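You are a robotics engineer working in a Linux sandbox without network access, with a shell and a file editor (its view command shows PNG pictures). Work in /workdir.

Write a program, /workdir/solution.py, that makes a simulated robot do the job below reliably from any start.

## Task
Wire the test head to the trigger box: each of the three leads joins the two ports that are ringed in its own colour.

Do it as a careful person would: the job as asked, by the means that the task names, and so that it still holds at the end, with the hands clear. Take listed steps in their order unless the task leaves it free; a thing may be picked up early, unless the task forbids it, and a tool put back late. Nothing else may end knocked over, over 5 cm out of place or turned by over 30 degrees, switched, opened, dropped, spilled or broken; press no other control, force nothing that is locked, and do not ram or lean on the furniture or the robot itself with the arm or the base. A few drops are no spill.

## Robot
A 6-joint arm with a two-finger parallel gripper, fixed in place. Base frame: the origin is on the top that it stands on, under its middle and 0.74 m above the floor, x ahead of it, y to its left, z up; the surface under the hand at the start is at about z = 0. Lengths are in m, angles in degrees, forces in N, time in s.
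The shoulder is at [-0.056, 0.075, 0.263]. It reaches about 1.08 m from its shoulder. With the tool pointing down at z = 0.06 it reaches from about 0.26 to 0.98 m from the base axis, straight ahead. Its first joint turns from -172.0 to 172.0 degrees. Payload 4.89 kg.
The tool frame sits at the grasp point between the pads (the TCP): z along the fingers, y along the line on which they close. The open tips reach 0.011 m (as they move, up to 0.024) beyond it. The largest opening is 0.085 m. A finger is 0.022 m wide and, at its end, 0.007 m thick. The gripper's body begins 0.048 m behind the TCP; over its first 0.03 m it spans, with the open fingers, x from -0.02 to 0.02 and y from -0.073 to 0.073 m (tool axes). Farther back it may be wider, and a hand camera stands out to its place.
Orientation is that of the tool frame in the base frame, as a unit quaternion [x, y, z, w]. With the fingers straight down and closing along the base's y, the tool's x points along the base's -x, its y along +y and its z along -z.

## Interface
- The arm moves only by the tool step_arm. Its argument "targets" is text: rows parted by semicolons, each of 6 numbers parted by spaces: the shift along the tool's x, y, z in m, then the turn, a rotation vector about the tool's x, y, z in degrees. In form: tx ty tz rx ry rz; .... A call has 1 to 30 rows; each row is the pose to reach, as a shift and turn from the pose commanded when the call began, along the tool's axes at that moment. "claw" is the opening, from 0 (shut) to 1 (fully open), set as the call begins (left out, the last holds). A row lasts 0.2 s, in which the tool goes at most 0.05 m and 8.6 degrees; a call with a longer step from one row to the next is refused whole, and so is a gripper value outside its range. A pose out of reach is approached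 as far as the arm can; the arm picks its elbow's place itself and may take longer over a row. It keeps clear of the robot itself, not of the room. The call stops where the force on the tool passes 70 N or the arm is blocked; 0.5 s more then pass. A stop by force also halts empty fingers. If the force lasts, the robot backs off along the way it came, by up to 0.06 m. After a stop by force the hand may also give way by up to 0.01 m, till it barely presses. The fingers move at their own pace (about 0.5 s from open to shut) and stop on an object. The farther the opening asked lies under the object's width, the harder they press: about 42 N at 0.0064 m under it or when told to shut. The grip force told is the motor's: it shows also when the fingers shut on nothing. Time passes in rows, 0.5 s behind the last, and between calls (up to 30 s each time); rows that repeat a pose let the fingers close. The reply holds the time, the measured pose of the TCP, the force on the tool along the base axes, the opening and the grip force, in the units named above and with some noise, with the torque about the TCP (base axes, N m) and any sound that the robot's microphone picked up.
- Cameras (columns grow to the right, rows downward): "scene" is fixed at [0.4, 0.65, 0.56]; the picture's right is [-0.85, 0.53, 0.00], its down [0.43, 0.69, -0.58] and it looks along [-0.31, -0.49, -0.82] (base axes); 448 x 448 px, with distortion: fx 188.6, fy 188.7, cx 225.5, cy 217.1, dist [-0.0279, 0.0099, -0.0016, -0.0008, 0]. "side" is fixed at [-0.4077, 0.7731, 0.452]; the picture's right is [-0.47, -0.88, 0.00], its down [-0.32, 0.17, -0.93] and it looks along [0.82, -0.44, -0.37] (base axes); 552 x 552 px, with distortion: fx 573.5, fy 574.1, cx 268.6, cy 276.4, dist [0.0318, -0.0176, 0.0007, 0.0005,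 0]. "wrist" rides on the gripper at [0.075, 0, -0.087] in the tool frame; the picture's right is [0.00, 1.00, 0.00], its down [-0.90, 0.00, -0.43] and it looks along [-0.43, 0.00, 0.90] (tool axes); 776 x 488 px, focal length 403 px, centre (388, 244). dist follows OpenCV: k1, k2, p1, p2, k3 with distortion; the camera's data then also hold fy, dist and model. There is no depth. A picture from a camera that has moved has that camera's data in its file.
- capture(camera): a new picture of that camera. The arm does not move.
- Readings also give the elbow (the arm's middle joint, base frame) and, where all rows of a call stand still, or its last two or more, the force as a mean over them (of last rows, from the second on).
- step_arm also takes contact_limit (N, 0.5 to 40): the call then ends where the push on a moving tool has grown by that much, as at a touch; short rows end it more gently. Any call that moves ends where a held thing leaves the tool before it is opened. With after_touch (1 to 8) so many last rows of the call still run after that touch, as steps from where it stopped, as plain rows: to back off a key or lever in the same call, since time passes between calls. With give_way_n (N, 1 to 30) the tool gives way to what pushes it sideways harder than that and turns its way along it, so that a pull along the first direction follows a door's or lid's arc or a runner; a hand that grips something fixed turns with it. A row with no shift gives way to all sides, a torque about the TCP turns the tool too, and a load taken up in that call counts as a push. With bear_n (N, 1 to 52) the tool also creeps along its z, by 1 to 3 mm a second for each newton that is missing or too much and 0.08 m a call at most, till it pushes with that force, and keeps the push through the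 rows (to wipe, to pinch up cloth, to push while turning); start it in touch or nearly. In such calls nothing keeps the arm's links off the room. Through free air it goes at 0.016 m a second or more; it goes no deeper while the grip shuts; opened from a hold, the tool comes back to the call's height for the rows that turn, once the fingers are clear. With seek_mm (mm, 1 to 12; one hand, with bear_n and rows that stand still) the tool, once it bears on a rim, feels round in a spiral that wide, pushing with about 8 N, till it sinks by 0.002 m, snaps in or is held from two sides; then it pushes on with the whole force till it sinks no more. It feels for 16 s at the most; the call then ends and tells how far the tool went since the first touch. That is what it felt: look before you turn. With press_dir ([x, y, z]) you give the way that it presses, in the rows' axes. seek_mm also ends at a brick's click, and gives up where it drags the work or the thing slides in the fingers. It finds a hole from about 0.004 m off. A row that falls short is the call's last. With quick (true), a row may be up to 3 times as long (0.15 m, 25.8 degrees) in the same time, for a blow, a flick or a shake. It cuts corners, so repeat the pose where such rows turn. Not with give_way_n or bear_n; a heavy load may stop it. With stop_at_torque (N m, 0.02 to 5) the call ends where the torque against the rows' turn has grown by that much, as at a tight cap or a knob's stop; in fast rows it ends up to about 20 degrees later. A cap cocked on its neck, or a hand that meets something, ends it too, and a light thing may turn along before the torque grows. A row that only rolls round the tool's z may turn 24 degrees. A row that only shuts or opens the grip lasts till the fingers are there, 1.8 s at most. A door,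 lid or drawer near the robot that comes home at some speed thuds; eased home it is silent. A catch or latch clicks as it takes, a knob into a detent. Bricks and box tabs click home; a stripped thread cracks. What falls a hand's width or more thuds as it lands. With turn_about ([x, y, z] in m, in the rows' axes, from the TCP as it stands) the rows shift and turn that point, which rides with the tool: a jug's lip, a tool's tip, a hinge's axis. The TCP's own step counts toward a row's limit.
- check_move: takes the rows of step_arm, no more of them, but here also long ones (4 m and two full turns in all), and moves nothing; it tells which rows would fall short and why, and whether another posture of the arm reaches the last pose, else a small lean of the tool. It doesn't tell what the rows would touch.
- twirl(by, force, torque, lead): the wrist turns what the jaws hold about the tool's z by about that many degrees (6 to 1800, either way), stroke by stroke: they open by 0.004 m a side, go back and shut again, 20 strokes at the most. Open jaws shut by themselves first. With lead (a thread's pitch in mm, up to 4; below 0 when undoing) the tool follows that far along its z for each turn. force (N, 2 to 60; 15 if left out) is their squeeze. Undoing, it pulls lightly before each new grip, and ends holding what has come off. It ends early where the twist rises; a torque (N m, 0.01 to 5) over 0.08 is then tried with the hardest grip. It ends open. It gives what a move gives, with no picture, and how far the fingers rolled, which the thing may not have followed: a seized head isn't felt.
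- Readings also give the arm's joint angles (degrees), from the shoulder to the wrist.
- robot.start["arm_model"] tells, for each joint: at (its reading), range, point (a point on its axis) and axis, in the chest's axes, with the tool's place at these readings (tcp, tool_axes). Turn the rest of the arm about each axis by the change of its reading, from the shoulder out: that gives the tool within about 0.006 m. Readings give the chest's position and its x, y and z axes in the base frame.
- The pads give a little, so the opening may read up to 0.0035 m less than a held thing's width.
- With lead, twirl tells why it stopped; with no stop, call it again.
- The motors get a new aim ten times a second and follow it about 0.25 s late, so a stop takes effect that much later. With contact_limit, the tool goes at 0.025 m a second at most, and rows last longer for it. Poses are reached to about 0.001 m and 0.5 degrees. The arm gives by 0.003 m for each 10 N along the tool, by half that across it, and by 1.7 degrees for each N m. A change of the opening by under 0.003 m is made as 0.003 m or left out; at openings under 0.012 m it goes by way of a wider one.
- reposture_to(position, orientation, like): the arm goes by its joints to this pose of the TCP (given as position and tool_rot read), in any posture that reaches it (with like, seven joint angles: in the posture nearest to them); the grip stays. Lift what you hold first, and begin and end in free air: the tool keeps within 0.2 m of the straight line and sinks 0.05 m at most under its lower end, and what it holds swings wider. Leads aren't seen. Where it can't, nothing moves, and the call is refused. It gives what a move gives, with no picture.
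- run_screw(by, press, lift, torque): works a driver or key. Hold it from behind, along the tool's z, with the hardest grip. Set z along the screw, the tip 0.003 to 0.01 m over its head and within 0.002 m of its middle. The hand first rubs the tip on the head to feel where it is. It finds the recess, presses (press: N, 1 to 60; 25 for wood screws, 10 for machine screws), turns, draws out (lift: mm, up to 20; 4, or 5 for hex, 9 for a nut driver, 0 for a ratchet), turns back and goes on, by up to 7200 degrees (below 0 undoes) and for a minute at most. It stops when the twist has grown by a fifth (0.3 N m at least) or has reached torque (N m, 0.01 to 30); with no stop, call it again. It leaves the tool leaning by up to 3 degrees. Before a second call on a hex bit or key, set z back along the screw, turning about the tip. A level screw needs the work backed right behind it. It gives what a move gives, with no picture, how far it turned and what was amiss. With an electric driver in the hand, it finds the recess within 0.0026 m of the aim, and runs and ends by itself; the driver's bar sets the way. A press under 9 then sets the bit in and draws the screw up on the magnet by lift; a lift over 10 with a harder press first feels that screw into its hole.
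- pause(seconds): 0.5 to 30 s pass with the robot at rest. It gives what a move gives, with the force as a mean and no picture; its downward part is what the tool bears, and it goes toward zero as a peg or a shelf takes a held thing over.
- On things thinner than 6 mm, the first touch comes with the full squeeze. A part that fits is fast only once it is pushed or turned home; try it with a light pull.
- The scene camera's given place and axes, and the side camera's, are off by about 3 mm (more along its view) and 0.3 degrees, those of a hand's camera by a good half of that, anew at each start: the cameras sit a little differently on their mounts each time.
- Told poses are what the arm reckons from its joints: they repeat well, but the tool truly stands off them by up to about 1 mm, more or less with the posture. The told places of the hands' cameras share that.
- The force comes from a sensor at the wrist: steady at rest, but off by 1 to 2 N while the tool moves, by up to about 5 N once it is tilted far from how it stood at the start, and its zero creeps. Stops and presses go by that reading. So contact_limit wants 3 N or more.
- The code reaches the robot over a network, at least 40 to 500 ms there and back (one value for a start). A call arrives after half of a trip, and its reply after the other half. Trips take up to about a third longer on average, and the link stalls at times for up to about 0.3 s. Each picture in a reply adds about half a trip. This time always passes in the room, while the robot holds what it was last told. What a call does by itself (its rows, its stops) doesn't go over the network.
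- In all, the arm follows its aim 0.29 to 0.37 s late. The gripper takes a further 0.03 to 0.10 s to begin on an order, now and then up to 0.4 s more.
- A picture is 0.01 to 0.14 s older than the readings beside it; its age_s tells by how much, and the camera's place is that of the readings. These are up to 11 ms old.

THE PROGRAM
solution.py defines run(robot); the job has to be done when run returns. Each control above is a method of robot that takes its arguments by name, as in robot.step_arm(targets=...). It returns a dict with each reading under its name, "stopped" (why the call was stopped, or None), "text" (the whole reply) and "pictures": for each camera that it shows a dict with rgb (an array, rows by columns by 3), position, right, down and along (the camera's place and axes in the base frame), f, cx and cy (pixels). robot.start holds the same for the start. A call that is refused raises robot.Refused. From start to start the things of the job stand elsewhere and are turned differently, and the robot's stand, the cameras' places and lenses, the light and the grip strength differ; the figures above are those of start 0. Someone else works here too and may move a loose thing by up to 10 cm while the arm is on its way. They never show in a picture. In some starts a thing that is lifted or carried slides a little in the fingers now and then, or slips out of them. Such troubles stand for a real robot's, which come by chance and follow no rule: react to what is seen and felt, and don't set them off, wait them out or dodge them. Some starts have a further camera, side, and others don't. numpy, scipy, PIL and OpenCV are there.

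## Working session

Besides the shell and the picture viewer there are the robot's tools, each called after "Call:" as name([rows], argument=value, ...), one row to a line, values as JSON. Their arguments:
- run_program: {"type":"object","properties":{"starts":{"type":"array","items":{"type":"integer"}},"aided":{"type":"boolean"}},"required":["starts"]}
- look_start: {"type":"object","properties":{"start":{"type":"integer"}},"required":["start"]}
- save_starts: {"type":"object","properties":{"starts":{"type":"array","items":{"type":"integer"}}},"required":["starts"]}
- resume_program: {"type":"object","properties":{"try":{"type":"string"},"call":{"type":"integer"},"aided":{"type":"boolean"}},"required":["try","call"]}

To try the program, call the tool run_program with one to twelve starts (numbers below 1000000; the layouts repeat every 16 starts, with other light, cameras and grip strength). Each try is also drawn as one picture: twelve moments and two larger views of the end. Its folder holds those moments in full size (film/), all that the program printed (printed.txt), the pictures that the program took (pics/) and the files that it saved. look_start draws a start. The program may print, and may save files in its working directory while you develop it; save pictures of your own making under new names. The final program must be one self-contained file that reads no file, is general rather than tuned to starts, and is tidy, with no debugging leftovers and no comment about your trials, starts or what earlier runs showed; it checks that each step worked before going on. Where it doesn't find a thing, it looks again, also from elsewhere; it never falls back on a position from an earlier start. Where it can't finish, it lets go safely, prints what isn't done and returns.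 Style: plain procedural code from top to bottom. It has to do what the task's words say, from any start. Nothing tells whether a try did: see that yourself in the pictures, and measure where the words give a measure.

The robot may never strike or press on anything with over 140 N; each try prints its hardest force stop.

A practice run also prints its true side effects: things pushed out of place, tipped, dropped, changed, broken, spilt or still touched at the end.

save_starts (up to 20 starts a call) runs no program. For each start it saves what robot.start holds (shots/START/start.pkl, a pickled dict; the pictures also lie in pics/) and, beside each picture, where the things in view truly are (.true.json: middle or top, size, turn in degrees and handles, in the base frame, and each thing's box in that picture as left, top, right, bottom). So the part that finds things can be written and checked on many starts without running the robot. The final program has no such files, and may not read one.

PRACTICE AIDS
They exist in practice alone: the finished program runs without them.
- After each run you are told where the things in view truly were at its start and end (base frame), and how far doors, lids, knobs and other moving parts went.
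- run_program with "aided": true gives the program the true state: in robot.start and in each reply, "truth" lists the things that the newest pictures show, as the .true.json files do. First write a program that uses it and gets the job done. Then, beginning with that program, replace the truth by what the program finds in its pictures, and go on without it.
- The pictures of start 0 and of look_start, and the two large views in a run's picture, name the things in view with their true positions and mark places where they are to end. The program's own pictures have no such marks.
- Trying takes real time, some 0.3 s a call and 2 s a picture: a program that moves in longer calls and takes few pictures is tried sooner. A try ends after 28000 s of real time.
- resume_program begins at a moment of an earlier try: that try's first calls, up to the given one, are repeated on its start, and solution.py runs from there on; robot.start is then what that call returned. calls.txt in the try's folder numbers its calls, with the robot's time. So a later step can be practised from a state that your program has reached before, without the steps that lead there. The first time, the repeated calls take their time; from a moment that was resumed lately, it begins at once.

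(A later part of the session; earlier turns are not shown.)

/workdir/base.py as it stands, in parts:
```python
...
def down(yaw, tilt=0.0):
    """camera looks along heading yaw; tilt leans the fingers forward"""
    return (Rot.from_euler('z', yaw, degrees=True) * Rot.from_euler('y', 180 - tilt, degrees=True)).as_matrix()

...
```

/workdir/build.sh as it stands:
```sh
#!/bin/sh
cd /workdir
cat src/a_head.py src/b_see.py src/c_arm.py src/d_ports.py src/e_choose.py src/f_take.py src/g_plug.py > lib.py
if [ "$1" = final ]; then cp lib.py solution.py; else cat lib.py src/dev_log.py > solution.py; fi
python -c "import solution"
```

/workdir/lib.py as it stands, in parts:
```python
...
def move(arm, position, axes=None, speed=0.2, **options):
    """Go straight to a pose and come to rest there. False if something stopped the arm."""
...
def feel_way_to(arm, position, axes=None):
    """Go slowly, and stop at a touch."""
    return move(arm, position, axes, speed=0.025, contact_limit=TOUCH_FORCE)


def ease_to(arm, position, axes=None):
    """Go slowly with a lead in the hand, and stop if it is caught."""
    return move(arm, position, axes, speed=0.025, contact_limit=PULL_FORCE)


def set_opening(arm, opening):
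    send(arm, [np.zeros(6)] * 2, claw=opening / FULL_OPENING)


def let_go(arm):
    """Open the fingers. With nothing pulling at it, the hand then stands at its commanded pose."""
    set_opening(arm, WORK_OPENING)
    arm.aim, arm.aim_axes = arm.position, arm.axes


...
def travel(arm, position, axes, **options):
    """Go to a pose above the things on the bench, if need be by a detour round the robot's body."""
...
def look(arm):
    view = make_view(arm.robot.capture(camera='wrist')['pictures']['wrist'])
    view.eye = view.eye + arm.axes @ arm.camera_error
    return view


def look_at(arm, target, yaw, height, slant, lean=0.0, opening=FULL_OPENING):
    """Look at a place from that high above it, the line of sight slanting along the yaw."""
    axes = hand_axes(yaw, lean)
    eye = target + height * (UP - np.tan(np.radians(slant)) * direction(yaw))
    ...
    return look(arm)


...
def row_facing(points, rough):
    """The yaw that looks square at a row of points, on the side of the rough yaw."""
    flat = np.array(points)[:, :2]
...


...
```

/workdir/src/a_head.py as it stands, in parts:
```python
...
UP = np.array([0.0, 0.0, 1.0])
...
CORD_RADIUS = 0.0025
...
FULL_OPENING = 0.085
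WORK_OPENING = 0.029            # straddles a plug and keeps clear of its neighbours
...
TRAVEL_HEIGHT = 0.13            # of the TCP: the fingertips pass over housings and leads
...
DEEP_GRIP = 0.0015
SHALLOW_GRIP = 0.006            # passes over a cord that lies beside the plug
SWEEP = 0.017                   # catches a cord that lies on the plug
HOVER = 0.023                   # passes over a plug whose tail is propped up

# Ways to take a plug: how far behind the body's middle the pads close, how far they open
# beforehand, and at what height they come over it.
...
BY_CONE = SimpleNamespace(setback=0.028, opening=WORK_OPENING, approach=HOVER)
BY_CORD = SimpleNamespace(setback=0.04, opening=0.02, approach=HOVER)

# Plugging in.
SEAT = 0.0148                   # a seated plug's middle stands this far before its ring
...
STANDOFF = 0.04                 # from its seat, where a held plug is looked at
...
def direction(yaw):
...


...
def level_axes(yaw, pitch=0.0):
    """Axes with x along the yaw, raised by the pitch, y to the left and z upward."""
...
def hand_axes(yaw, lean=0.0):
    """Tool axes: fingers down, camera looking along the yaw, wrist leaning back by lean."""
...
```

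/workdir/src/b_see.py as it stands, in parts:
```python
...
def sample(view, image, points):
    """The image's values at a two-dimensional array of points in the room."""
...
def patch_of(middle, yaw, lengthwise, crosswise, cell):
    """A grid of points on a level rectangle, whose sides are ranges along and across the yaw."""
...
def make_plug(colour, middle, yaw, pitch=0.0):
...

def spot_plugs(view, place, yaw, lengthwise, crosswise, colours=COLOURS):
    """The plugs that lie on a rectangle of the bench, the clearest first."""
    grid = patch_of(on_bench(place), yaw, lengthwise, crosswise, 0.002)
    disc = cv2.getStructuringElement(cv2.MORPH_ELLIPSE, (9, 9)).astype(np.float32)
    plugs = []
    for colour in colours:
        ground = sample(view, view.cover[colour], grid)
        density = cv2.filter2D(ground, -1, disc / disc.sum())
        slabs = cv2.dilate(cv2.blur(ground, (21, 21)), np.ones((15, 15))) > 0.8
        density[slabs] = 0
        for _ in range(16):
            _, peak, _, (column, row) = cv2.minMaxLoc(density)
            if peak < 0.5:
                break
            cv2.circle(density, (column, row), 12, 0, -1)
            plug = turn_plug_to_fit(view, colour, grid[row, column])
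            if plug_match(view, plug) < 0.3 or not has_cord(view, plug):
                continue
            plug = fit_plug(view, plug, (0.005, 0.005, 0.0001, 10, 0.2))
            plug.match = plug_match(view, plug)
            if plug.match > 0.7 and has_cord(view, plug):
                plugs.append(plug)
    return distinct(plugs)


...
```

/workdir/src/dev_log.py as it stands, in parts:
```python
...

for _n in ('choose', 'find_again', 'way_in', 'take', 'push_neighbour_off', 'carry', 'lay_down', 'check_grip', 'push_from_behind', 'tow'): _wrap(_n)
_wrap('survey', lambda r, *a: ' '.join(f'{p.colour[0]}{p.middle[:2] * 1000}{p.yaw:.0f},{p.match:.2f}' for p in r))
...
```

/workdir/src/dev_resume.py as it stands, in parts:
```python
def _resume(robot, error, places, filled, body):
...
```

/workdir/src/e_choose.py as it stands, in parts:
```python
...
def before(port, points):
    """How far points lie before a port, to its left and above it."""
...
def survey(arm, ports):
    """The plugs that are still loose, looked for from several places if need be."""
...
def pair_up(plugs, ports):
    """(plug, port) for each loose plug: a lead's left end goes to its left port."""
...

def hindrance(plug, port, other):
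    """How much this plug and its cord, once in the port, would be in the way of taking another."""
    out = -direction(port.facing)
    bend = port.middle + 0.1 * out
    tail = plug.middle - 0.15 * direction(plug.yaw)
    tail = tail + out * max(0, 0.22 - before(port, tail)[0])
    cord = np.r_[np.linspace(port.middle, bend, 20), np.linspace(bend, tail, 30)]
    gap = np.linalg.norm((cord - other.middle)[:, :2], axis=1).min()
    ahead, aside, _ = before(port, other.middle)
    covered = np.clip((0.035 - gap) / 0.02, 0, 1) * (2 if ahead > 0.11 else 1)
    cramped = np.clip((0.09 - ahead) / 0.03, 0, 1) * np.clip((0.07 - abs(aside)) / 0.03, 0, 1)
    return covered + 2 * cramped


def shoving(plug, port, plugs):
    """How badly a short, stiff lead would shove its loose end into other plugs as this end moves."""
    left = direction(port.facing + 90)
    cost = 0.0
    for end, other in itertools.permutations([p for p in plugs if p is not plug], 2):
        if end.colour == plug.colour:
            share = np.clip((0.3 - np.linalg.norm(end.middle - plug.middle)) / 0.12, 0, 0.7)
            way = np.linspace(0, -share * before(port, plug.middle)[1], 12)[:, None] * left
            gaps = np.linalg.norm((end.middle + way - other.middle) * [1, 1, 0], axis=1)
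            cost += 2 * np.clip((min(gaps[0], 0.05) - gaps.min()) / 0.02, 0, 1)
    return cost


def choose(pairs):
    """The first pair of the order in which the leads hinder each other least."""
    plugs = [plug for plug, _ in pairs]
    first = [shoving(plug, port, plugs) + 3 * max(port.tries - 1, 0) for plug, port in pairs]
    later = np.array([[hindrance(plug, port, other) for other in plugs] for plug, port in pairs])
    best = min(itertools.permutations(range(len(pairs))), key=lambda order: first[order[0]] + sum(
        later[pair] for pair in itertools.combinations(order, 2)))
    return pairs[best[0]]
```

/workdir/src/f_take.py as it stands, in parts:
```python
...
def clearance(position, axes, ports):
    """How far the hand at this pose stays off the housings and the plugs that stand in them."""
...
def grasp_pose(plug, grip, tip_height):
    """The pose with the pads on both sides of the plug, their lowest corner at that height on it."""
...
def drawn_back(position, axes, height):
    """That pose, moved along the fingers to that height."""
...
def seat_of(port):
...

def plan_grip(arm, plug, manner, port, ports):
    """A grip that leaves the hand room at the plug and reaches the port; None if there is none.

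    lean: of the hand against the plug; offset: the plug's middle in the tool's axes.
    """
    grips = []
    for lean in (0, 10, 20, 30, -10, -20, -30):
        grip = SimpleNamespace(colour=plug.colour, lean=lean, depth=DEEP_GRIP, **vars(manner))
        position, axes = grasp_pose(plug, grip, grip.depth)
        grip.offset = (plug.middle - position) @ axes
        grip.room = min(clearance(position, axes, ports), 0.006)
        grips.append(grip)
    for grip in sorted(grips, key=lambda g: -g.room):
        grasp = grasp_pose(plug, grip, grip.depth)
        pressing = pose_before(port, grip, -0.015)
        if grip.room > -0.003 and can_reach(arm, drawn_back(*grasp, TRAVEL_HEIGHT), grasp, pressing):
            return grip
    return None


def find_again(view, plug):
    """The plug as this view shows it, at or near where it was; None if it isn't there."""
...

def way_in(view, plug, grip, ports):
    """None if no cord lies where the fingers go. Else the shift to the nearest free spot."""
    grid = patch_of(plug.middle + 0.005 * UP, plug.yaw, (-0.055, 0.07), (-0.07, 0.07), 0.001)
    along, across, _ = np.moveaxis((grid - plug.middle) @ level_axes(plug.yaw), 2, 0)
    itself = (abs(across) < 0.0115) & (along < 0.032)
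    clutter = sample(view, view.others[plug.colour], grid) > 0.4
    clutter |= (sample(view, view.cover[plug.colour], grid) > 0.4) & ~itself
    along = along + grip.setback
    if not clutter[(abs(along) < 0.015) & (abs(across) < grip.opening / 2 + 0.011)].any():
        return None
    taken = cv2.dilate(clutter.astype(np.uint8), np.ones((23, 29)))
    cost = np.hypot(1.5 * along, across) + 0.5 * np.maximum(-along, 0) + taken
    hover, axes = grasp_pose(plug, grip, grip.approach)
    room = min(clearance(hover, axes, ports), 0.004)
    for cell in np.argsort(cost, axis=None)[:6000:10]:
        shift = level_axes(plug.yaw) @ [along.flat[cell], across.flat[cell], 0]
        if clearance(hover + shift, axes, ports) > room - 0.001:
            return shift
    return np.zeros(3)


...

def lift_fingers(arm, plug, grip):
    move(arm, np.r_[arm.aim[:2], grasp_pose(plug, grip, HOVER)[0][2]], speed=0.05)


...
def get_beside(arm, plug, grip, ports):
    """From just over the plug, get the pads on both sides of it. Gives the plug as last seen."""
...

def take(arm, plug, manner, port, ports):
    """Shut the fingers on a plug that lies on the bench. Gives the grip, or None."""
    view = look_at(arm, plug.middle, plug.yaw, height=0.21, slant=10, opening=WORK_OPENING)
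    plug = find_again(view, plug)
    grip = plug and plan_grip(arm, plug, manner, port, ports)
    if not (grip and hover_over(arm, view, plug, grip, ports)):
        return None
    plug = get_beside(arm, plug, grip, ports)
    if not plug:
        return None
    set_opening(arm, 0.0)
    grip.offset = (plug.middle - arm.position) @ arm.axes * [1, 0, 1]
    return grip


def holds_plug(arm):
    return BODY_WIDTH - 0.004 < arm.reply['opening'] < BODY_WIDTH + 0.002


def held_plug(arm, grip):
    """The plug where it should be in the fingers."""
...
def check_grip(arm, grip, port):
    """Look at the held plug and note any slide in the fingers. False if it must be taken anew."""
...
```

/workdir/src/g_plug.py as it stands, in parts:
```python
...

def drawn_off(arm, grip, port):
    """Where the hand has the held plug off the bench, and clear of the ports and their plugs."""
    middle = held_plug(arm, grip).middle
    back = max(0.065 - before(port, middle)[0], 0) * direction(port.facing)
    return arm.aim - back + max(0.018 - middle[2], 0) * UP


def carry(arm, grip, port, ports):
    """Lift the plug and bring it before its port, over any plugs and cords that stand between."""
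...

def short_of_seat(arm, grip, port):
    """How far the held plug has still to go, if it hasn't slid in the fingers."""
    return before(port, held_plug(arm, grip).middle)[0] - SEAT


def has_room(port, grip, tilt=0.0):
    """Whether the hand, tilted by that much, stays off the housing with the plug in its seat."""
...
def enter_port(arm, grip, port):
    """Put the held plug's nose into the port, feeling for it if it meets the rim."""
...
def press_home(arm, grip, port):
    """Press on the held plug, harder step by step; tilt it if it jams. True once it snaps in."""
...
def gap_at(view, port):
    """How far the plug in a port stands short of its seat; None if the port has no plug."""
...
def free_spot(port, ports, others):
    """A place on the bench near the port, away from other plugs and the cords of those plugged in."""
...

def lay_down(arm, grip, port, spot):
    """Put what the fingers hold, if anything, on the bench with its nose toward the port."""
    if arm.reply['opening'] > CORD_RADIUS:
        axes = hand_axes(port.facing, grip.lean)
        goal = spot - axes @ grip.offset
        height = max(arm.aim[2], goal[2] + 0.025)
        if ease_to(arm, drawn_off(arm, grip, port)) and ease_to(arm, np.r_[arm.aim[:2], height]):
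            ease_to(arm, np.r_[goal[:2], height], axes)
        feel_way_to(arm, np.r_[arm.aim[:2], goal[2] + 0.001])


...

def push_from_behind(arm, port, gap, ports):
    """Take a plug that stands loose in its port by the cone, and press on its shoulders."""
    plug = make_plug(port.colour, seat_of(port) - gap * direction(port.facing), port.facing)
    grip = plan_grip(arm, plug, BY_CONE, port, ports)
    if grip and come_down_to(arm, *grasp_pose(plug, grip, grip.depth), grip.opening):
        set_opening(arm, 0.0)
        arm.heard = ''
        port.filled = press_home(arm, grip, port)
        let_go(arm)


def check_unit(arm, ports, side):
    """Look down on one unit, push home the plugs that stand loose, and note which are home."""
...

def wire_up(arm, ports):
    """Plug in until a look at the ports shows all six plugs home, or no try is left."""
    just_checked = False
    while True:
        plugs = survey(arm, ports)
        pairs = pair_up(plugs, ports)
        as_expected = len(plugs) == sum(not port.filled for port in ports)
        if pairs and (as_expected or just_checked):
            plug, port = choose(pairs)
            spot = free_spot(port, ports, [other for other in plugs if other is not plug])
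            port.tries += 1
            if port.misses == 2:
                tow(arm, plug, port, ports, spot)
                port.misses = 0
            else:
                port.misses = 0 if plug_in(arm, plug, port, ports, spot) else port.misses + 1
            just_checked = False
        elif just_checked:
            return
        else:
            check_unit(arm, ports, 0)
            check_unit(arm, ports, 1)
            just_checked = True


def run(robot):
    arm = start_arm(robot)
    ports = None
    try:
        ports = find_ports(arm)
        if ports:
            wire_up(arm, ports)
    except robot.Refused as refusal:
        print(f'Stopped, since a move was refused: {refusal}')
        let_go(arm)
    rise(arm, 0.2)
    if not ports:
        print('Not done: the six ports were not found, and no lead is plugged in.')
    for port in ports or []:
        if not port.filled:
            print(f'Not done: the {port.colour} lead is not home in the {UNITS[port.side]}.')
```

View /workdir/v/a.png

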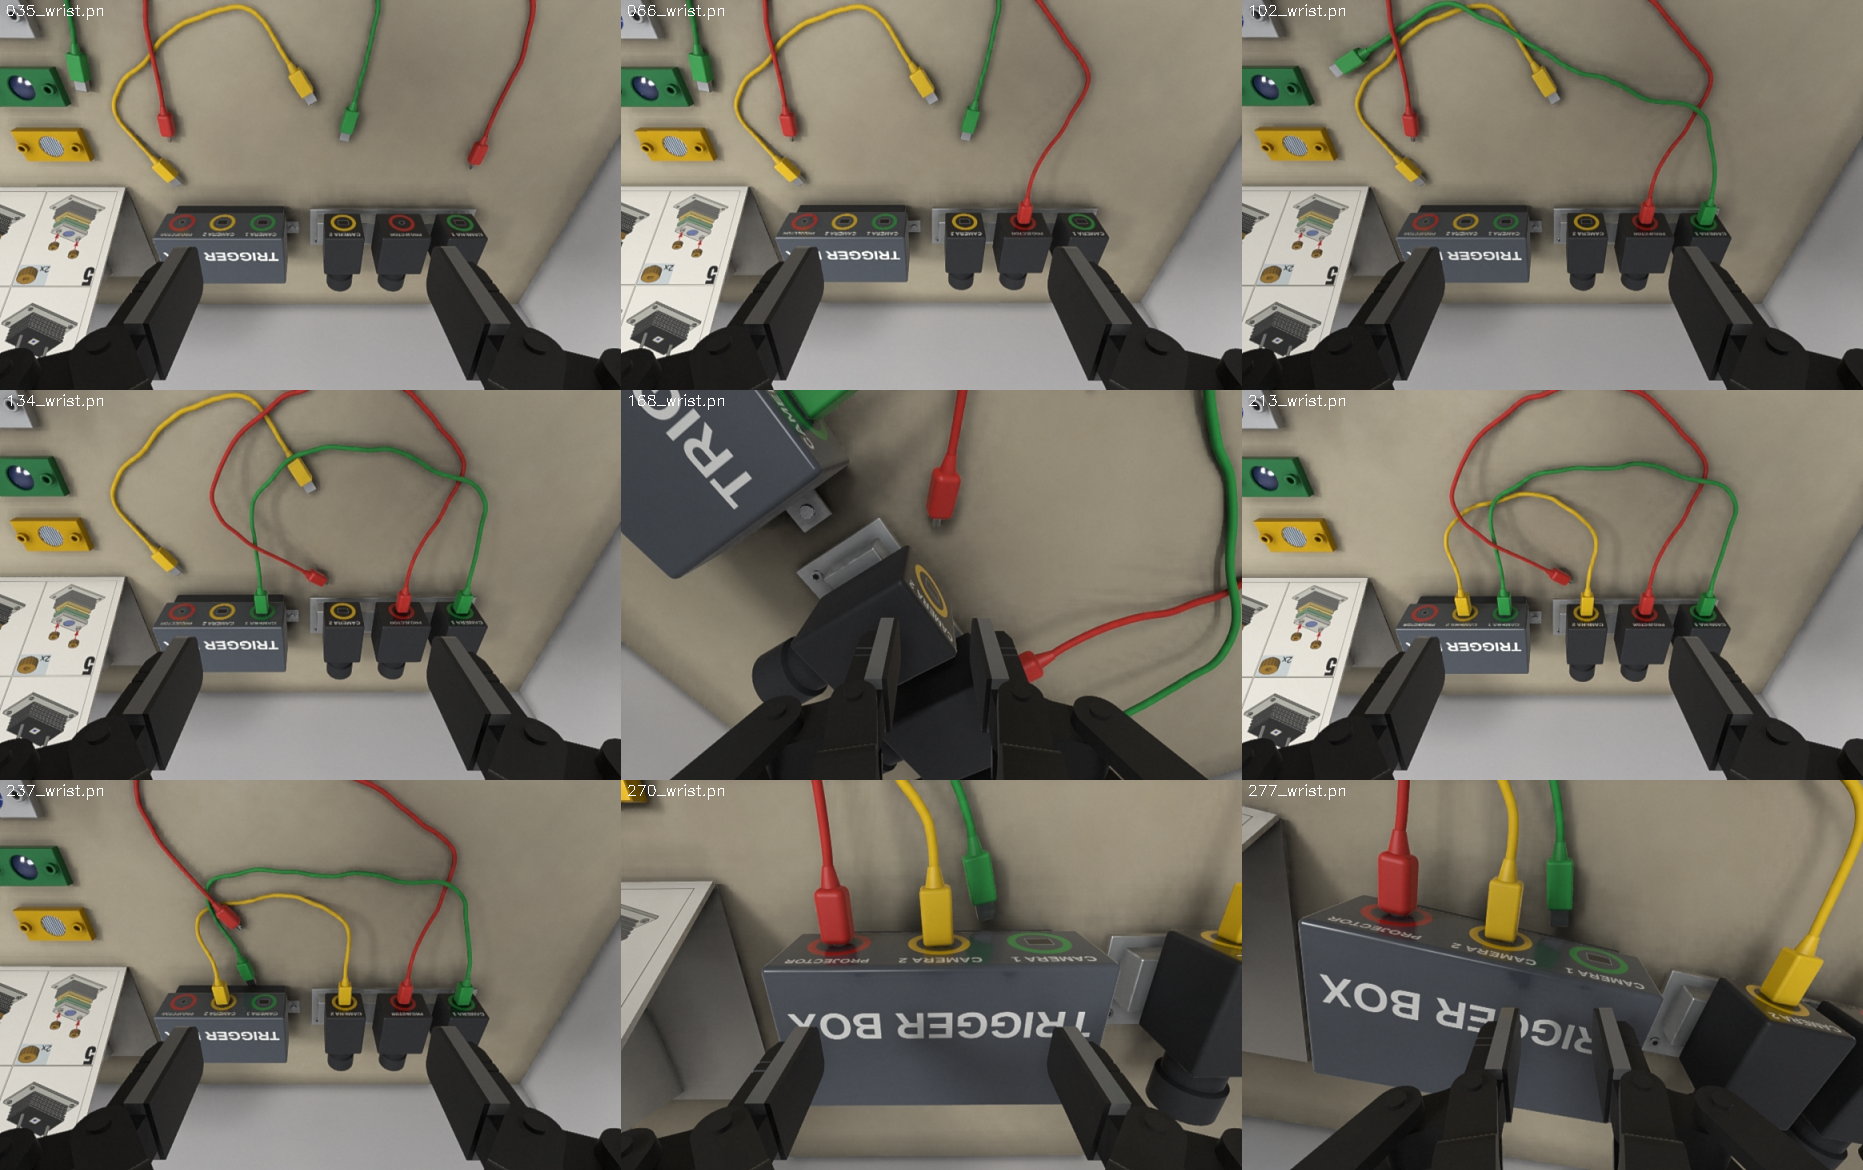

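```bash
cd /workdir && cp -r src src_bak_024 && python - <<'EOF'
def sub(path, old, new):
    s = open(path).read()
    assert s.count(old) == 1, (path, old, s.count(old))
    open(path, 'w').write(s.replace(old, new))
def between(path, start, end, new):
    s = open(path).read()
    a, b = s.index(start), s.index(end)
    open(path, 'w').write(s[:a] + new + s[b:])

sub('src/a_head.py', "BY_CORD = SimpleNamespace(setback=0.04, opening=0.02, approach=HOVER)\n", "")
s = open('src/a_head.py').read()
a, b = s.index('# Ways to take a plug'), s.index('# Plugging in.')
open('src/a_head.py', 'w').write(s[:a] + '''# How far behind a plug's middle the pads close.
BY_BODY, BY_CONE = 0.005, 0.028

''' + s[b:])

sub('src/b_see.py', '''def spot_plugs(''', '''def trace_cord(view, plug):
    """Pieces of the plug's cord, 10 mm apart, each told as a plug that lies along it there."""
    cover = cv2.GaussianBlur(view.cover[plug.colour], (0, 0), 2)
    turns = np.arange(-40, 41, 4)
    pieces = [make_plug(plug.colour, plug.middle - 0.025 * direction(plug.yaw), plug.yaw)]
    for _ in range(11):
        fan = np.array([direction(pieces[-1].yaw + turn) for turn in turns])
        ways = pieces[-1].middle - np.linspace(0.006, 0.018, 7)[:, None, None] * fan
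        best = np.argmax(sample(view, cover, ways).mean(axis=0) - abs(turns) / 300)
        pieces.append(make_plug(plug.colour, pieces[-1].middle - 0.01 * fan[best],
                                pieces[-1].yaw + turns[best]))
    shown = sample(view, cover, np.array([[piece.middle for piece in pieces]]))[0] > 0.3
    return list(itertools.compress(pieces, shown))[1:]


def spot_plugs(''')

between('src/e_choose.py', 'def hindrance', 'def shoving', '''def hindrance(plug, port, other):
    """How much harder another plug would be to take once this one is in the port.

    This one's cord may drag it along on the way, come to lie over it or leave the hand no room.
    """
    out = -direction(port.facing)
    bend = port.middle + 0.1 * out
    tail = plug.middle - 0.15 * direction(plug.yaw)
    tail = tail + out * max(0, 0.22 - before(port, tail)[0])
    cord = np.r_[np.linspace(port.middle, bend, 20), np.linspace(bend, tail, 30)]
    gap = np.linalg.norm((cord - other.middle)[:, :2], axis=1).min()
    ahead, aside, _ = before(port, other.middle)
    passed = abs(aside) if 0 < aside / before(port, plug.middle)[1] < 1 else 0
    dragged = np.clip(passed / 0.06, 0, 1) * (other.colour != plug.colour)
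    covered = np.clip((0.035 - gap) / 0.02, 0, 1) * (2 if ahead > 0.11 else 1)
    cramped = np.clip((0.09 - ahead) / 0.03, 0, 1) * np.clip((0.07 - abs(aside)) / 0.03, 0, 1)
    return dragged + covered + 2 * cramped


''')
sub('src/e_choose.py', "3 * max(port.tries - 1, 0)", "3 * (port.tries // 3)")

sub('src/f_take.py', "def plan_grip(arm, plug, manner, port, ports):", "def plan_grip(arm, plug, setback, port, ports):")
sub('src/f_take.py', "depth=DEEP_GRIP, **vars(manner))", "setback=setback, depth=DEEP_GRIP)")
between('src/f_take.py', 'def way_in', 'def lift_fingers', '''def clutter_round(view, plug, setback):
    """A 1 mm grid about the pads' place on a plug: along, across, and where other things lie.

    Gives also how many of these lie where the open fingers would come down.
    """
    grid = patch_of(plug.middle + 0.005 * UP, plug.yaw, (-0.055, 0.07), (-0.07, 0.07), 0.001)
    along, across, _ = np.moveaxis((grid - plug.middle) @ level_axes(plug.yaw), 2, 0)
    itself = (abs(across) < 0.0115) & (along < 0.032)
    clutter = sample(view, view.others[plug.colour], grid) > 0.4
    clutter |= (sample(view, view.cover[plug.colour], grid) > 0.4) & ~itself
    along = along + setback
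    under_fingers = (abs(along) < 0.015) & (abs(across) < WORK_OPENING / 2 + 0.011)
    return along, across, clutter, clutter[under_fingers].sum()


def way_in(view, plug, grip, ports):
    """None if no cord lies where the fingers go. Else the shift to the nearest free spot."""
    along, across, clutter, in_the_way = clutter_round(view, plug, grip.setback)
    if not in_the_way:
        return None
    taken = cv2.dilate(clutter.astype(np.uint8), np.ones((23, 29)))
    cost = np.hypot(1.5 * along, across) + 0.5 * np.maximum(-along, 0) + taken
    hover, axes = grasp_pose(plug, grip, SWEEP)
    room = min(clearance(hover, axes, ports), 0.004)
    for cell in np.argsort(cost, axis=None)[:6000:10]:
        shift = level_axes(plug.yaw) @ [along.flat[cell], across.flat[cell], 0]
        if clearance(hover + shift, axes, ports) > room - 0.001:
            return shift
    return np.zeros(3)


def come_down_to(arm, position, axes, opening=WORK_OPENING):
    """Bring the hand to a pose along its fingers, the last part slowly."""
    return (travel(arm, *drawn_back(position, axes, TRAVEL_HEIGHT), claw=opening / FULL_OPENING)
            and move(arm, *drawn_back(position, axes, position[2] + 0.025), speed=0.1)
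            and feel_way_to(arm, position))


def hover_over(arm, view, plug, grip, height, ports):
    """Bring the open fingers that high over the plug, and settle how deep they are to take it.

    If a cord is in the way they come down shut beside it, move over the plug and open,
    which pushes the cord aside.
    """
    hover, axes = grasp_pose(plug, grip, height)
    shift = way_in(view, plug, grip, ports)
    grip.depth = DEEP_GRIP if shift is None else SHALLOW_GRIP
    if shift is None:
        come_down_to(arm, hover, axes)
    elif come_down_to(arm, hover + shift, axes, opening=0.0):
        if np.linalg.norm(shift) > 0.002:
            feel_way_to(arm, hover)
        set_opening(arm, WORK_OPENING)
    return np.linalg.norm(arm.position - hover) < 0.006


''')
between('src/f_take.py', 'def take(', 'def holds_plug', '''def take(arm, plug, port, ports):
    """Shut the fingers on a plug that lies on the bench. Gives the grip, or None."""
    view = look_at(arm, plug.middle, plug.yaw, height=0.21, slant=10, opening=WORK_OPENING)
    plug = find_again(view, plug)
    grip = plug and plan_grip(arm, plug, BY_BODY, port, ports)
    if not (grip and hover_over(arm, view, plug, grip, SWEEP if port.misses else HOVER, ports)):
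        return None
    plug = get_beside(arm, plug, grip, ports)
    if not plug:
        return None
    set_opening(arm, 0.0)
    grip.offset = (plug.middle - arm.position) @ arm.axes * [1, 0, 1]
    return grip


def tow(arm, plug, port, ports):
    """Draw a plug that the fingers can't get at away from the ports, by a free piece of its cord."""
    view = look_at(arm, plug.middle, plug.yaw, height=0.21, slant=30)
    pieces = trace_cord(view, find_again(view, plug) or plug)
    for piece in sorted(pieces, key=lambda piece: clutter_round(view, piece, 0.0)[3]):
        grip = plan_grip(arm, piece, 0.0, port, ports)
        if grip and grip.room > 0.005:
            come_down_to(arm, *grasp_pose(piece, grip, DEEP_GRIP))
            set_opening(arm, 0.0)
            goal = arm.aim - TOW_LENGTH * direction(port.facing)
            if ease_to(arm, arm.aim + 0.02 * UP):
                ease_to(arm, goal + 0.02 * UP)
            feel_way_to(arm, np.r_[arm.aim[:2], goal[2] + 0.003])
            let_go(arm)
            return


''')
sub('src/a_head.py', '''BY_BODY, BY_CONE = 0.005, 0.028
''', '''BY_BODY, BY_CONE = 0.005, 0.028
TOW_LENGTH = 0.06
''')

between('src/g_plug.py', 'def drawn_off', 'def short_of_seat', '''def carry(arm, grip, port, ports, place):
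    """Bring the held plug to a place, nose toward its port, over any plugs that stand between.

    It is first drawn off the bench and away from the ports.
    """
    middle = held_plug(arm, grip).middle
    (ahead, _), ends, _ = before(port, np.array([middle, place]))
    lanes = [before(port, other.middle)[1] for other in ports if other.filled]
    crossing = any(ends.min() - 0.025 < lane < ends.max() + 0.025 for lane in lanes)
    clear = arm.aim - max(0.065 - ahead, 0) * direction(port.facing) + max(0.018 - middle[2], 0) * UP
    axes = hand_axes(port.facing, grip.lean)
    goal = place - axes @ grip.offset
    over = goal + (port.middle[2] + 0.03 * crossing - place[2]) * UP
    return (ease_to(arm, clear) and ease_to(arm, np.r_[clear[:2], over[2]]) and ease_to(arm, over, axes)
            and (over[2] - goal[2] < 0.001 or ease_to(arm, goal)))


''')
between('src/g_plug.py', 'def lay_down', 'def push_from_behind', '''def lay_down(arm, grip, port, ports, spot):
    """Put the held plug on the bench: on that spot, or else as near to it as its lead allows."""
    carry(arm, grip, port, ports, spot + 0.015 * UP)
    feel_way_to(arm, arm.aim - (held_plug(arm, grip).middle[2] - spot[2] - 0.001) * UP)


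def plug_in(arm, plug, port, ports, spot):
    """One try at bringing a plug from the bench home in its port. False if it couldn't be taken.

    A plug that is held badly, or that doesn't go in, is laid on the spot for the next try.
    """
    grip = take(arm, plug, port, ports)
    taken, in_port = bool(grip) and holds_plug(arm), False
    standoff = seat_of(port) - STANDOFF * direction(port.facing)
    if (taken and has_room(port, grip) and carry(arm, grip, port, ports, standoff)
            and check_grip(arm, grip, port) and has_room(port, grip) and enter_port(arm, grip, port)):
        port.filled = press_home(arm, grip, port)
        in_port = port.filled or gap_at(look(arm), port) is not None
    if taken and not in_port and arm.reply['opening'] > CORD_RADIUS:
        lay_down(arm, grip, port, ports, spot)
    let_go(arm)
    if in_port and not port.filled:
        check_unit(arm, ports, port.side)
    return taken


''')
sub('src/g_plug.py', "come_down_to(arm, *grasp_pose(plug, grip, grip.depth), grip.opening)", "come_down_to(arm, *grasp_pose(plug, grip, grip.depth))")
between('src/g_plug.py', 'def wire_up', 'def run(', '''def wire_up(arm, ports):
    """Plug in until a look at the ports shows all six plugs home, or no try is left."""
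    just_checked = False
    while True:
        plugs = survey(arm, ports)
        pairs = pair_up(plugs, ports)
        as_expected = len(plugs) == sum(not port.filled for port in ports) and 'pop' not in arm.heard
        if pairs and (as_expected or just_checked):
            plug, port = choose(pairs)
            port.tries += 1
            arm.heard = ''
            if port.misses == 2:
                tow(arm, plug, port, ports)
                port.misses = 0
            else:
                spot = free_spot(port, ports, [other for other in plugs if other is not plug])
                port.misses = 0 if plug_in(arm, plug, port, ports, spot) else port.misses + 1
            just_checked = False
        elif just_checked:
            return
        else:
            check_unit(arm, ports, 0)
            check_unit(arm, ports, 1)
            just_checked = True


''')
EOF
./build.sh
cat > t_order.py <<'EOF'
import re, sys, glob, numpy as np, lib
from types import SimpleNamespace
def load(f):
    L = open(f).read().split('\n')
    fp = next(l for l in L if 'find_ports' in l); sv = next(l for l in L if 'survey' in l)
    P = np.array([[float(x) for x in m.split()] for m in re.findall(r'\[([^\]]*)\]', fp)][1:]) / 1000
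    facing = round(lib.row_facing(P, -45) / 90) * 90
    ports = [SimpleNamespace(colour=c, middle=p, facing=facing, side=i // 3, filled=False, tries=0, misses=0) for i, (c, p) in enumerate(zip('green red yellow green yellow red'.split(), P))]
    plugs = [lib.make_plug({'g': 'green', 'r': 'red', 'y': 'yellow'}[c], [*(float(x) / 1000 for x in xy.split()), .0075], float(y)) for c, xy, y in re.findall(r'([gry])\[([^\]]*)\](-?\d+)', sv)]
    old = [re.search(r'\[(\w+\d)\]$', l).group(1) for l in L if ' choose ' in l]
    return ports, plugs, old
files = sorted(glob.glob('runs/024_*/log.txt')) + ['runs/021_start76/printed.txt', glob.glob('runs/0*_start45/printed.txt')[-1], 'runs/021_start46/printed.txt', 'runs/021_start63/printed.txt']
for f in files:
    ports, plugs, old = load(f)
    order = []
    while plugs:
        plug, port = lib.choose(lib.pair_up(plugs, ports))
        a, s, _ = lib.before(port, plug.middle)
        order.append(f'{port.colour[0]}{port.side}({a*1000:.0f},{s*1000:.0f})'); port.filled = True; plugs = [p for p in plugs if p is not plug]
    print(int(re.search(r'start(\d+)', f).group(1)) % 16, ' '.join(order), '| old', ' '.join(o[0] + o[-1] for o in old))
EOF
python t_order.py
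```

```text
0 y1(114,48) g1(78,-76) r1(71,-23) y0(62,100) g0(157,-39) r0(97,87) | old y1 g1 r1 y0 g0 r0
1 r1(105,-15) y0(95,85) r0(113,89) g0(144,-156) y1(110,27) g1(124,-201) | old r0 r1 g0 y0 y1 g1
2 y0(47,88) r0(154,28) g0(102,-111) y1(99,37) g1(102,-158) r1(134,-82) | old r1 y0 r0 g0 g1 y1
3 r0(77,96) g0(78,-44) g1(48,-89) r1(151,-8) y0(72,-29) y1(60,-86) | old r0 g1 g0 y0 y1 r1
4 r0(85,97) r1(123,-6) g0(130,-157) g1(192,-198) y0(176,-57) y1(57,-79) | old r0 g0 g1 y1 r1 r1 y0 r1 r1 g1 g1 g1 g1
5 r1(65,-22) y0(52,84) r0(111,86) g0(98,-148) y1(135,43) g1(186,-182) | old r1 y1 g1 y0 r0 g0
6 g0(67,-39) g1(55,-85) y1(85,5) r1(103,-35) y0(88,63) r0(142,73) | old g1 y0 r0 g0 y1 r1
7 g0(155,-32) y0(94,55) r0(79,93) y1(175,10) g1(77,-71) r1(85,-17) | old g0 y0 r0 y1 g1 r1
8 y1(61,32) g1(74,-81) r1(45,-23) y0(57,90) g0(42,-34) r0(141,77) | old y1 g1 r1 y0 r0 g0
9 y0(60,91) r0(152,20) g0(100,-125) y1(49,33) g1(90,-174) r1(164,-91) | old y0 r0 g0 r1 y1 g1
10 g0(75,-31) g1(55,-78) r1(140,5) y0(110,79) r0(78,112) y1(136,22) | old g1 r1 y0 r0 g0 y1 g1
11 r1(119,-2) g0(74,-32) y1(117,36) g1(133,-73) y0(64,87) r0(105,108) | old r1 g0 y1 g1 y0 r0
12 r0(132,93) g0(95,-123) g1(204,-154) y0(176,-8) y1(45,-22) r1(95,-16) | old r0 g0 g1 y1 r1 y0
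13 r0(44,96) r1(144,-2) y0(176,46) g0(73,-119) y1(75,14) g1(70,-165) | old r0 y1 g0 g1 r1 y0
14 r1(78,-16) y0(122,92) r0(169,65) g0(149,-124) y1(125,34) g1(178,-161) | old r0 g0 r1 y0 g1 y1
15 g0(54,-42) g1(132,-70) y1(54,-29) r1(72,-13) y0(85,27) r0(131,93) | old g0 g1 y1 r1 y0 r0
```

```bash
cd /workdir && sed -i "s/'push_from_behind', 'tow')/'push_from_behind', 'tow', 'trace_cord')/" src/dev_log.py && cat <<'EOF' | ./res.sh
def run(robot):
    _resume(robot, [0.3, 0.1, -1.9], [446.9,744.8,50.7, 447.4,664.4,50.2, 447.3,584.6,50.4, 447.7,474.5,50.2, 447.2,419.7,50.2, 447.6,364.7,50.1], [1,1,1,1,0,1], wire_up)
EOF
python -c "import solution"; head -1 runs/024_start116/log.txt
```

```text
#26 t=27 find_ports [ 1.1 -2.9  1.1] [448.  694.3  50.6] [448.6 614.4  49.6] [448.  534.4  50.3] [448.2 424.3  50. ] [448.5 369.3  49.9] [448.1 314.4  49.7]
```

Call:
resume_program(try="021_start42", call=232, aided=true)

```text
start 42: the program ran to its end; ended at 446 s after 83 calls; force stops 0; side effects: none; picture: runs/025_start42/film.png
truly, at the start (base frame, m): red lead middle [0.196, 0.594, 0.003]; red plug middle [0.369, 0.776, 0.008], turned -99.0 degrees; red plug middle [0.308, 0.37, 0.008], turned -99.0 degrees; green lead middle [0.265, 0.55, 0.003]; green plug middle [0.373, 0.713, 0.008], turned -88.0 degrees; green plug middle [0.394, 0.398, 0.008], turned -87.0 degrees; yellow lead middle [0.235, 0.561, 0.007]; yellow plug middle [0.339, 0.663, 0.008], turned -95.0 degrees; yellow plug middle [0.313, 0.442, 0.008], turned -95.0 degrees; grating plate middle [0.353, 0.205, 0.009], turned -90.0 degrees; lens plate middle [0.278, 0.205, 0.009], turned -90.0 degrees; cracked filter middle [0.203, 0.205, 0.009], turned -90.0 degrees; projector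 leaflet middle [0.517, 0.065, 0.133], turned -90.0 degrees; rod thumb nut middle [0.353, 0.095, 0.008], turned 90.0 degrees; rod thumb nut middle [0.353, 0.035, 0.008], turned 90.0 degrees
truly, at the end (base frame, m): red lead middle [0.274, 0.517, 0.016]; red plug middle [0.432, 0.665, 0.049], turned -90.0 degrees; red plug middle [0.432, 0.365, 0.049], turned -90.0 degrees; green lead middle [0.323, 0.586, 0.017]; green plug middle [0.434, 0.745, 0.05], turned -89.0 degrees; green plug middle [0.433, 0.475, 0.05], turned -89.0 degrees; yellow lead middle [0.336, 0.495, 0.03]; yellow plug middle [0.433, 0.584, 0.05], turned -88.0 degrees; yellow plug middle [0.434, 0.42, 0.05], turned -90.0 degrees; grating plate middle [0.353, 0.205, 0.009], turned -90.0 degrees; lens plate middle [0.278, 0.205, 0.009], turned -90.0 degrees; cracked filter middle [0.203, 0.205, 0.009], turned -90.0 degrees; projector leaflet middle [0.517, 0.065, 0.133], turned -90.0 degrees; rod thumb nut middle [0.353, 0.095, 0.008], turned 90.0 degrees; rod thumb nut middle [0.353, 0.035, 0.008], turned 90.0 degrees
```

```bash
cd /workdir; d=$(ls -d runs/* | tail -1); grep -v "check_grip\|step_arm.*touch$" $d/log.txt | cut -c1-330 | head -70
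```

```text
#3 t=335 survey y[401.5 465.8]32,0.95
#3 t=335 choose <yellow [401.5 465.8   7.5] 32 | err [-0.5 -0.8 -1.5] yaw 3.1 tilt 82> [yellow1]
#6 t=338 find_again <yellow [400.6 466.    7.5] 29 | err [-1.2 -0.2 -1.5] yaw -0.3 tilt 82>
#7 t=338 way_in [ 4.2 -3.4  0. ]
#14 t=347 find_again <yellow [378.5 500.    7.5] 38 | err [ 1.5  0.5 -1.5] yaw -1.2 tilt 84>
#14 t=347 take None
#19 t=353 survey y[375.9 488.8]50,0.96
#19 t=353 choose <yellow [375.9 488.8   7.5] 50 | err [-1.8 -0.7 -1.5] yaw 3.4 tilt 81> [yellow1]
#22 t=356 find_again <yellow [375.4 489.5   7.5] 47 | err [-1.7  0.1 -1.5] yaw -0.1 tilt 81>
#23 t=356 way_in [-0.  0.  0.]
#29 t=364 find_again <yellow [413.7 452.9   7.5] 25 | err [ 2.4  0.1 -1.5] yaw -0.4 tilt 83>
#29 t=364 take None
#34 t=371 survey y[401.7 449.8]23,0.97
#34 t=371 choose <yellow [401.7 449.8   7.5] 23 | err [-0.2 -1.  -1.5] yaw 3.0 tilt 83> [yellow1]
#37 t=374 find_again <yellow [401.5 450.8   7.5] 19 | err [-0.1  0.  -1.5] yaw -0.9 tilt 83>
#37 t=374 trace_cord <yellow [359.2 435.4   7.5] 23 | err [-45.    0.   -1.5] yaw 3.1 tilt 83> <yellow [350.  431.5   7.5] 23 | err [-55.   -0.5  -1.5] yaw 3.1 tilt 83> <yellow [340.8 427.6   7.5] 23 | err [-65.   -1.1  -1.5] yaw 3.1 tilt 83> <yellow [331.4 424.3   7.5] 19 | err [-75.   -0.9  -1.5] yaw -0.9 tilt 83> <yellow [321
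#47 t=391 tow None
#51 t=396 survey y[340.5 450.4]19,0.97
#51 t=396 choose <yellow [340.5 450.4   7.5] 19 | err [-3.3 -0.4 -0.5] yaw -0.2 tilt 88> [yellow1]
#54 t=399 find_again <yellow [341.4 450.8   7.5] 20 | err [-2.3 -0.3 -0.5] yaw 0.7 tilt 88>
#55 t=399 way_in [0.2 5.4 0. ]
#62 t=408 find_again <yellow [341.9 451.    7.5] 20 | err [-1.8 -0.3 -0.5] yaw 0.7 tilt 88>
#64 t=411 take grip(lean 0 offset [-4.7 -0.  23. ] depth 0.006)
#68 t=422 carry True
#69 t=422 in hand [ 1.9 -0.5 -0.8] pitch -1.1 match 0.93 pic 12 open (0.016, 23.0) expected  | err [-1.9  0.4 -0.7] yaw -0.2 tilt 90
#71 t=433     step_arm position: [0.4227, 0.42, 0.0737] | wrist_force: [-1.1, -0.2, -0.6] | opening: 0.016 | went: [0.0046, 0.0002, 0.0007] | stopped in row 2: sank
#71 t=433 enter_port True off [-5.6 -0.1  0.3] rot [-0.9  1.8  0.2] F [-1.1, -0.2, -0.6]
#74 t=437 press_home True off [-1.3  0.2 -0.9] rot [-0.2 -1.  -0.1] F [-0.8, 0.9, -0.4] -4.4/1 0.1/9s 0.0/1
#75 t=438 survey 
#79 t=442 gap_at green0 -0.0
#79 t=442 gap_at red0 0.6
#79 t=442 gap_at yellow0 1.0
#82 t=445 gap_at green1 1.3
#82 t=445 gap_at yellow1 0.1
#82 t=445 gap_at red1 1.1
#82 t=445 survey 
#82 t=445 end
```

```bash
cd /workdir && cat <<'EOF' | ./res.sh
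def run(robot):
    _resume(robot, [1.1, -2.9, 1.1], [448.,694.3,50.6, 448.6,614.4,49.6, 448.,534.4,50.3, 448.2,424.3,50., 448.5,369.3,49.9, 448.1,314.4,49.7], [1,1,1,1,1,0], wire_up)
EOF
python -c "import solution"
```

```text
(no output)
```

Call:
resume_program(try="024_start116", call=179, aided=true)

```text
start 116: the program ran to its end; ended at 344 s after 69 calls; force stops 0; side effects: none; picture: runs/026_start116/film.png
truly, at the start (base frame, m): red lead middle [0.198, 0.525, 0.005]; red plug middle [0.364, 0.712, 0.008], turned -96.0 degrees; red plug middle [0.324, 0.31, 0.008], turned -94.0 degrees; green lead middle [0.172, 0.407, 0.003]; green plug middle [0.32, 0.537, 0.008], turned -102.0 degrees; green plug middle [0.257, 0.228, 0.008], turned -101.0 degrees; yellow lead middle [0.256, 0.338, 0.003]; yellow plug middle [0.274, 0.48, 0.008], turned -58.0 degrees; yellow plug middle [0.392, 0.292, 0.008], turned -58.0 degrees; grating plate middle [0.353, 0.155, 0.009], turned -90.0 degrees; lens plate middle [0.278, 0.155, 0.009], turned -90.0 degrees; projector leaflet middle [0.517, 0.015, 0.133], turned -90.0 degrees
truly, at the end (base frame, m): red lead middle [0.276, 0.482, 0.016]; red plug middle [0.432, 0.615, 0.049], turned -91.0 degrees; red plug middle [0.432, 0.315, 0.05], turned -90.0 degrees; green lead middle [0.31, 0.561, 0.019]; green plug middle [0.434, 0.695, 0.05], turned -90.0 degrees; green plug middle [0.433, 0.426, 0.049], turned -93.0 degrees; yellow lead middle [0.338, 0.451, 0.028]; yellow plug middle [0.434, 0.535, 0.049], turned -90.0 degrees; yellow plug middle [0.434, 0.37, 0.05], turned -90.0 degrees; grating plate middle [0.353, 0.155, 0.009], turned -90.0 degrees; lens plate middle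 [0.278, 0.155, 0.009], turned -90.0 degrees; cracked filter middle [0.203, 0.155, 0.009], turned -90.0 degrees; projector leaflet middle [0.517, 0.015, 0.133], turned -90.0 degrees; rod thumb nut middle [0.353, 0.045, 0.008], turned 90.0 degrees; rod thumb nut middle [0.353, -0.015, 0.008], turned 90.0 degrees
```

```bash
cd /workdir; d=$(ls -d runs/* | tail -1); grep -v "check_grip\|step_arm.*touch$\|gap_at" $d/log.txt | cut -c1-200 | head -50
```

```text
#3 t=259 survey r[417.7 499. ]59,0.92
#3 t=259 choose <red [417.7 499.    7.5] 59 | err [ 1.7 -3.9 -6.5] yaw 4.4 tilt 71> [red1]
#6 t=262 find_again <red [413.9 499.9   7.5] 49 | err [ 0.2 -0.2 -6.5] yaw -6.1 tilt 71>
#6 t=262 take None
#10 t=266 survey r[417.5 498.9]59,0.90
#10 t=266 choose <red [417.5 498.9   7.5] 59 | err [ 1.6 -3.7 -6.5] yaw 4.5 tilt 71> [red1]
#13 t=269 find_again <red [413.9 499.9   7.5] 49 | err [ 0.3 -0.3 -6.5] yaw -6.1 tilt 71>
#13 t=269 take None
#17 t=273 survey r[417.6 499.2]60,0.90
#17 t=273 choose <red [417.6 499.2   7.5] 60 | err [ 1.8 -3.7 -6.5] yaw 4.6 tilt 71> [red1]
#20 t=276 find_again <red [415.2 502.2   7.5] 47 | err [ 2.9  0.1 -6.5] yaw -7.7 tilt 71>
#20 t=276 trace_cord <red [391.4 476.5   7.5] 47 | err [-31.8   4.8  -6.5] yaw -7.7 tilt 71> <red [385.2 468.7   7.5] 51 | err [-41.8   5.4  -6.5] yaw -3.7 tilt 71> <red [378.9 460.9   7.5] 51 | err [
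#34 t=293 tow None
#38 t=298 survey r[356.5 497.6]49,0.96
#38 t=298 choose <red [356.5 497.6   7.5] 49 | err [-1.  -0.6 -1.5] yaw 1.1 tilt 84> [red1]
#41 t=301 find_again <red [356.4 497.8   7.5] 48 | err [-0.8 -0.4 -1.5] yaw 0.2 tilt 84>
#42 t=301 way_in None
#47 t=306 find_again <red [357.  498.4   7.5] 48 | err [-0.  -0.5 -1.5] yaw -0.0 tilt 84>
#49 t=310 take grip(lean 0 offset [-5.   0.  18.9] depth 0.0015)
#54 t=326 carry True
#55 t=326 in hand [ 0.  -0.3  0.7] pitch -6.3 match 0.96 pic 10 open (0.0161, 29.1) expected  | err [ 0.5 -0.3 -1.4] yaw -0.0 tilt 84
#56 t=330 enter_port True off [-5.1  0.3  0.3] rot [0.1 0.6 0.1] F [1.7, 1.0, 0.0]
#60 t=336 press_home True off [-0.4  0.4 -1.1] rot [ 0.1 -1.4  0. ] F [1.9, -0.1, -1.5] -5.5/-2 -3.1/13 0.1/9s 0.0/-2
#61 t=337 survey 
#68 t=344 survey 
#68 t=344 end
```

```bash
cd /workdir && sed -i "s/, 'tow', 'trace_cord')/, 'tow')/" src/dev_log.py && ./build.sh
```

```text
(no output)
```

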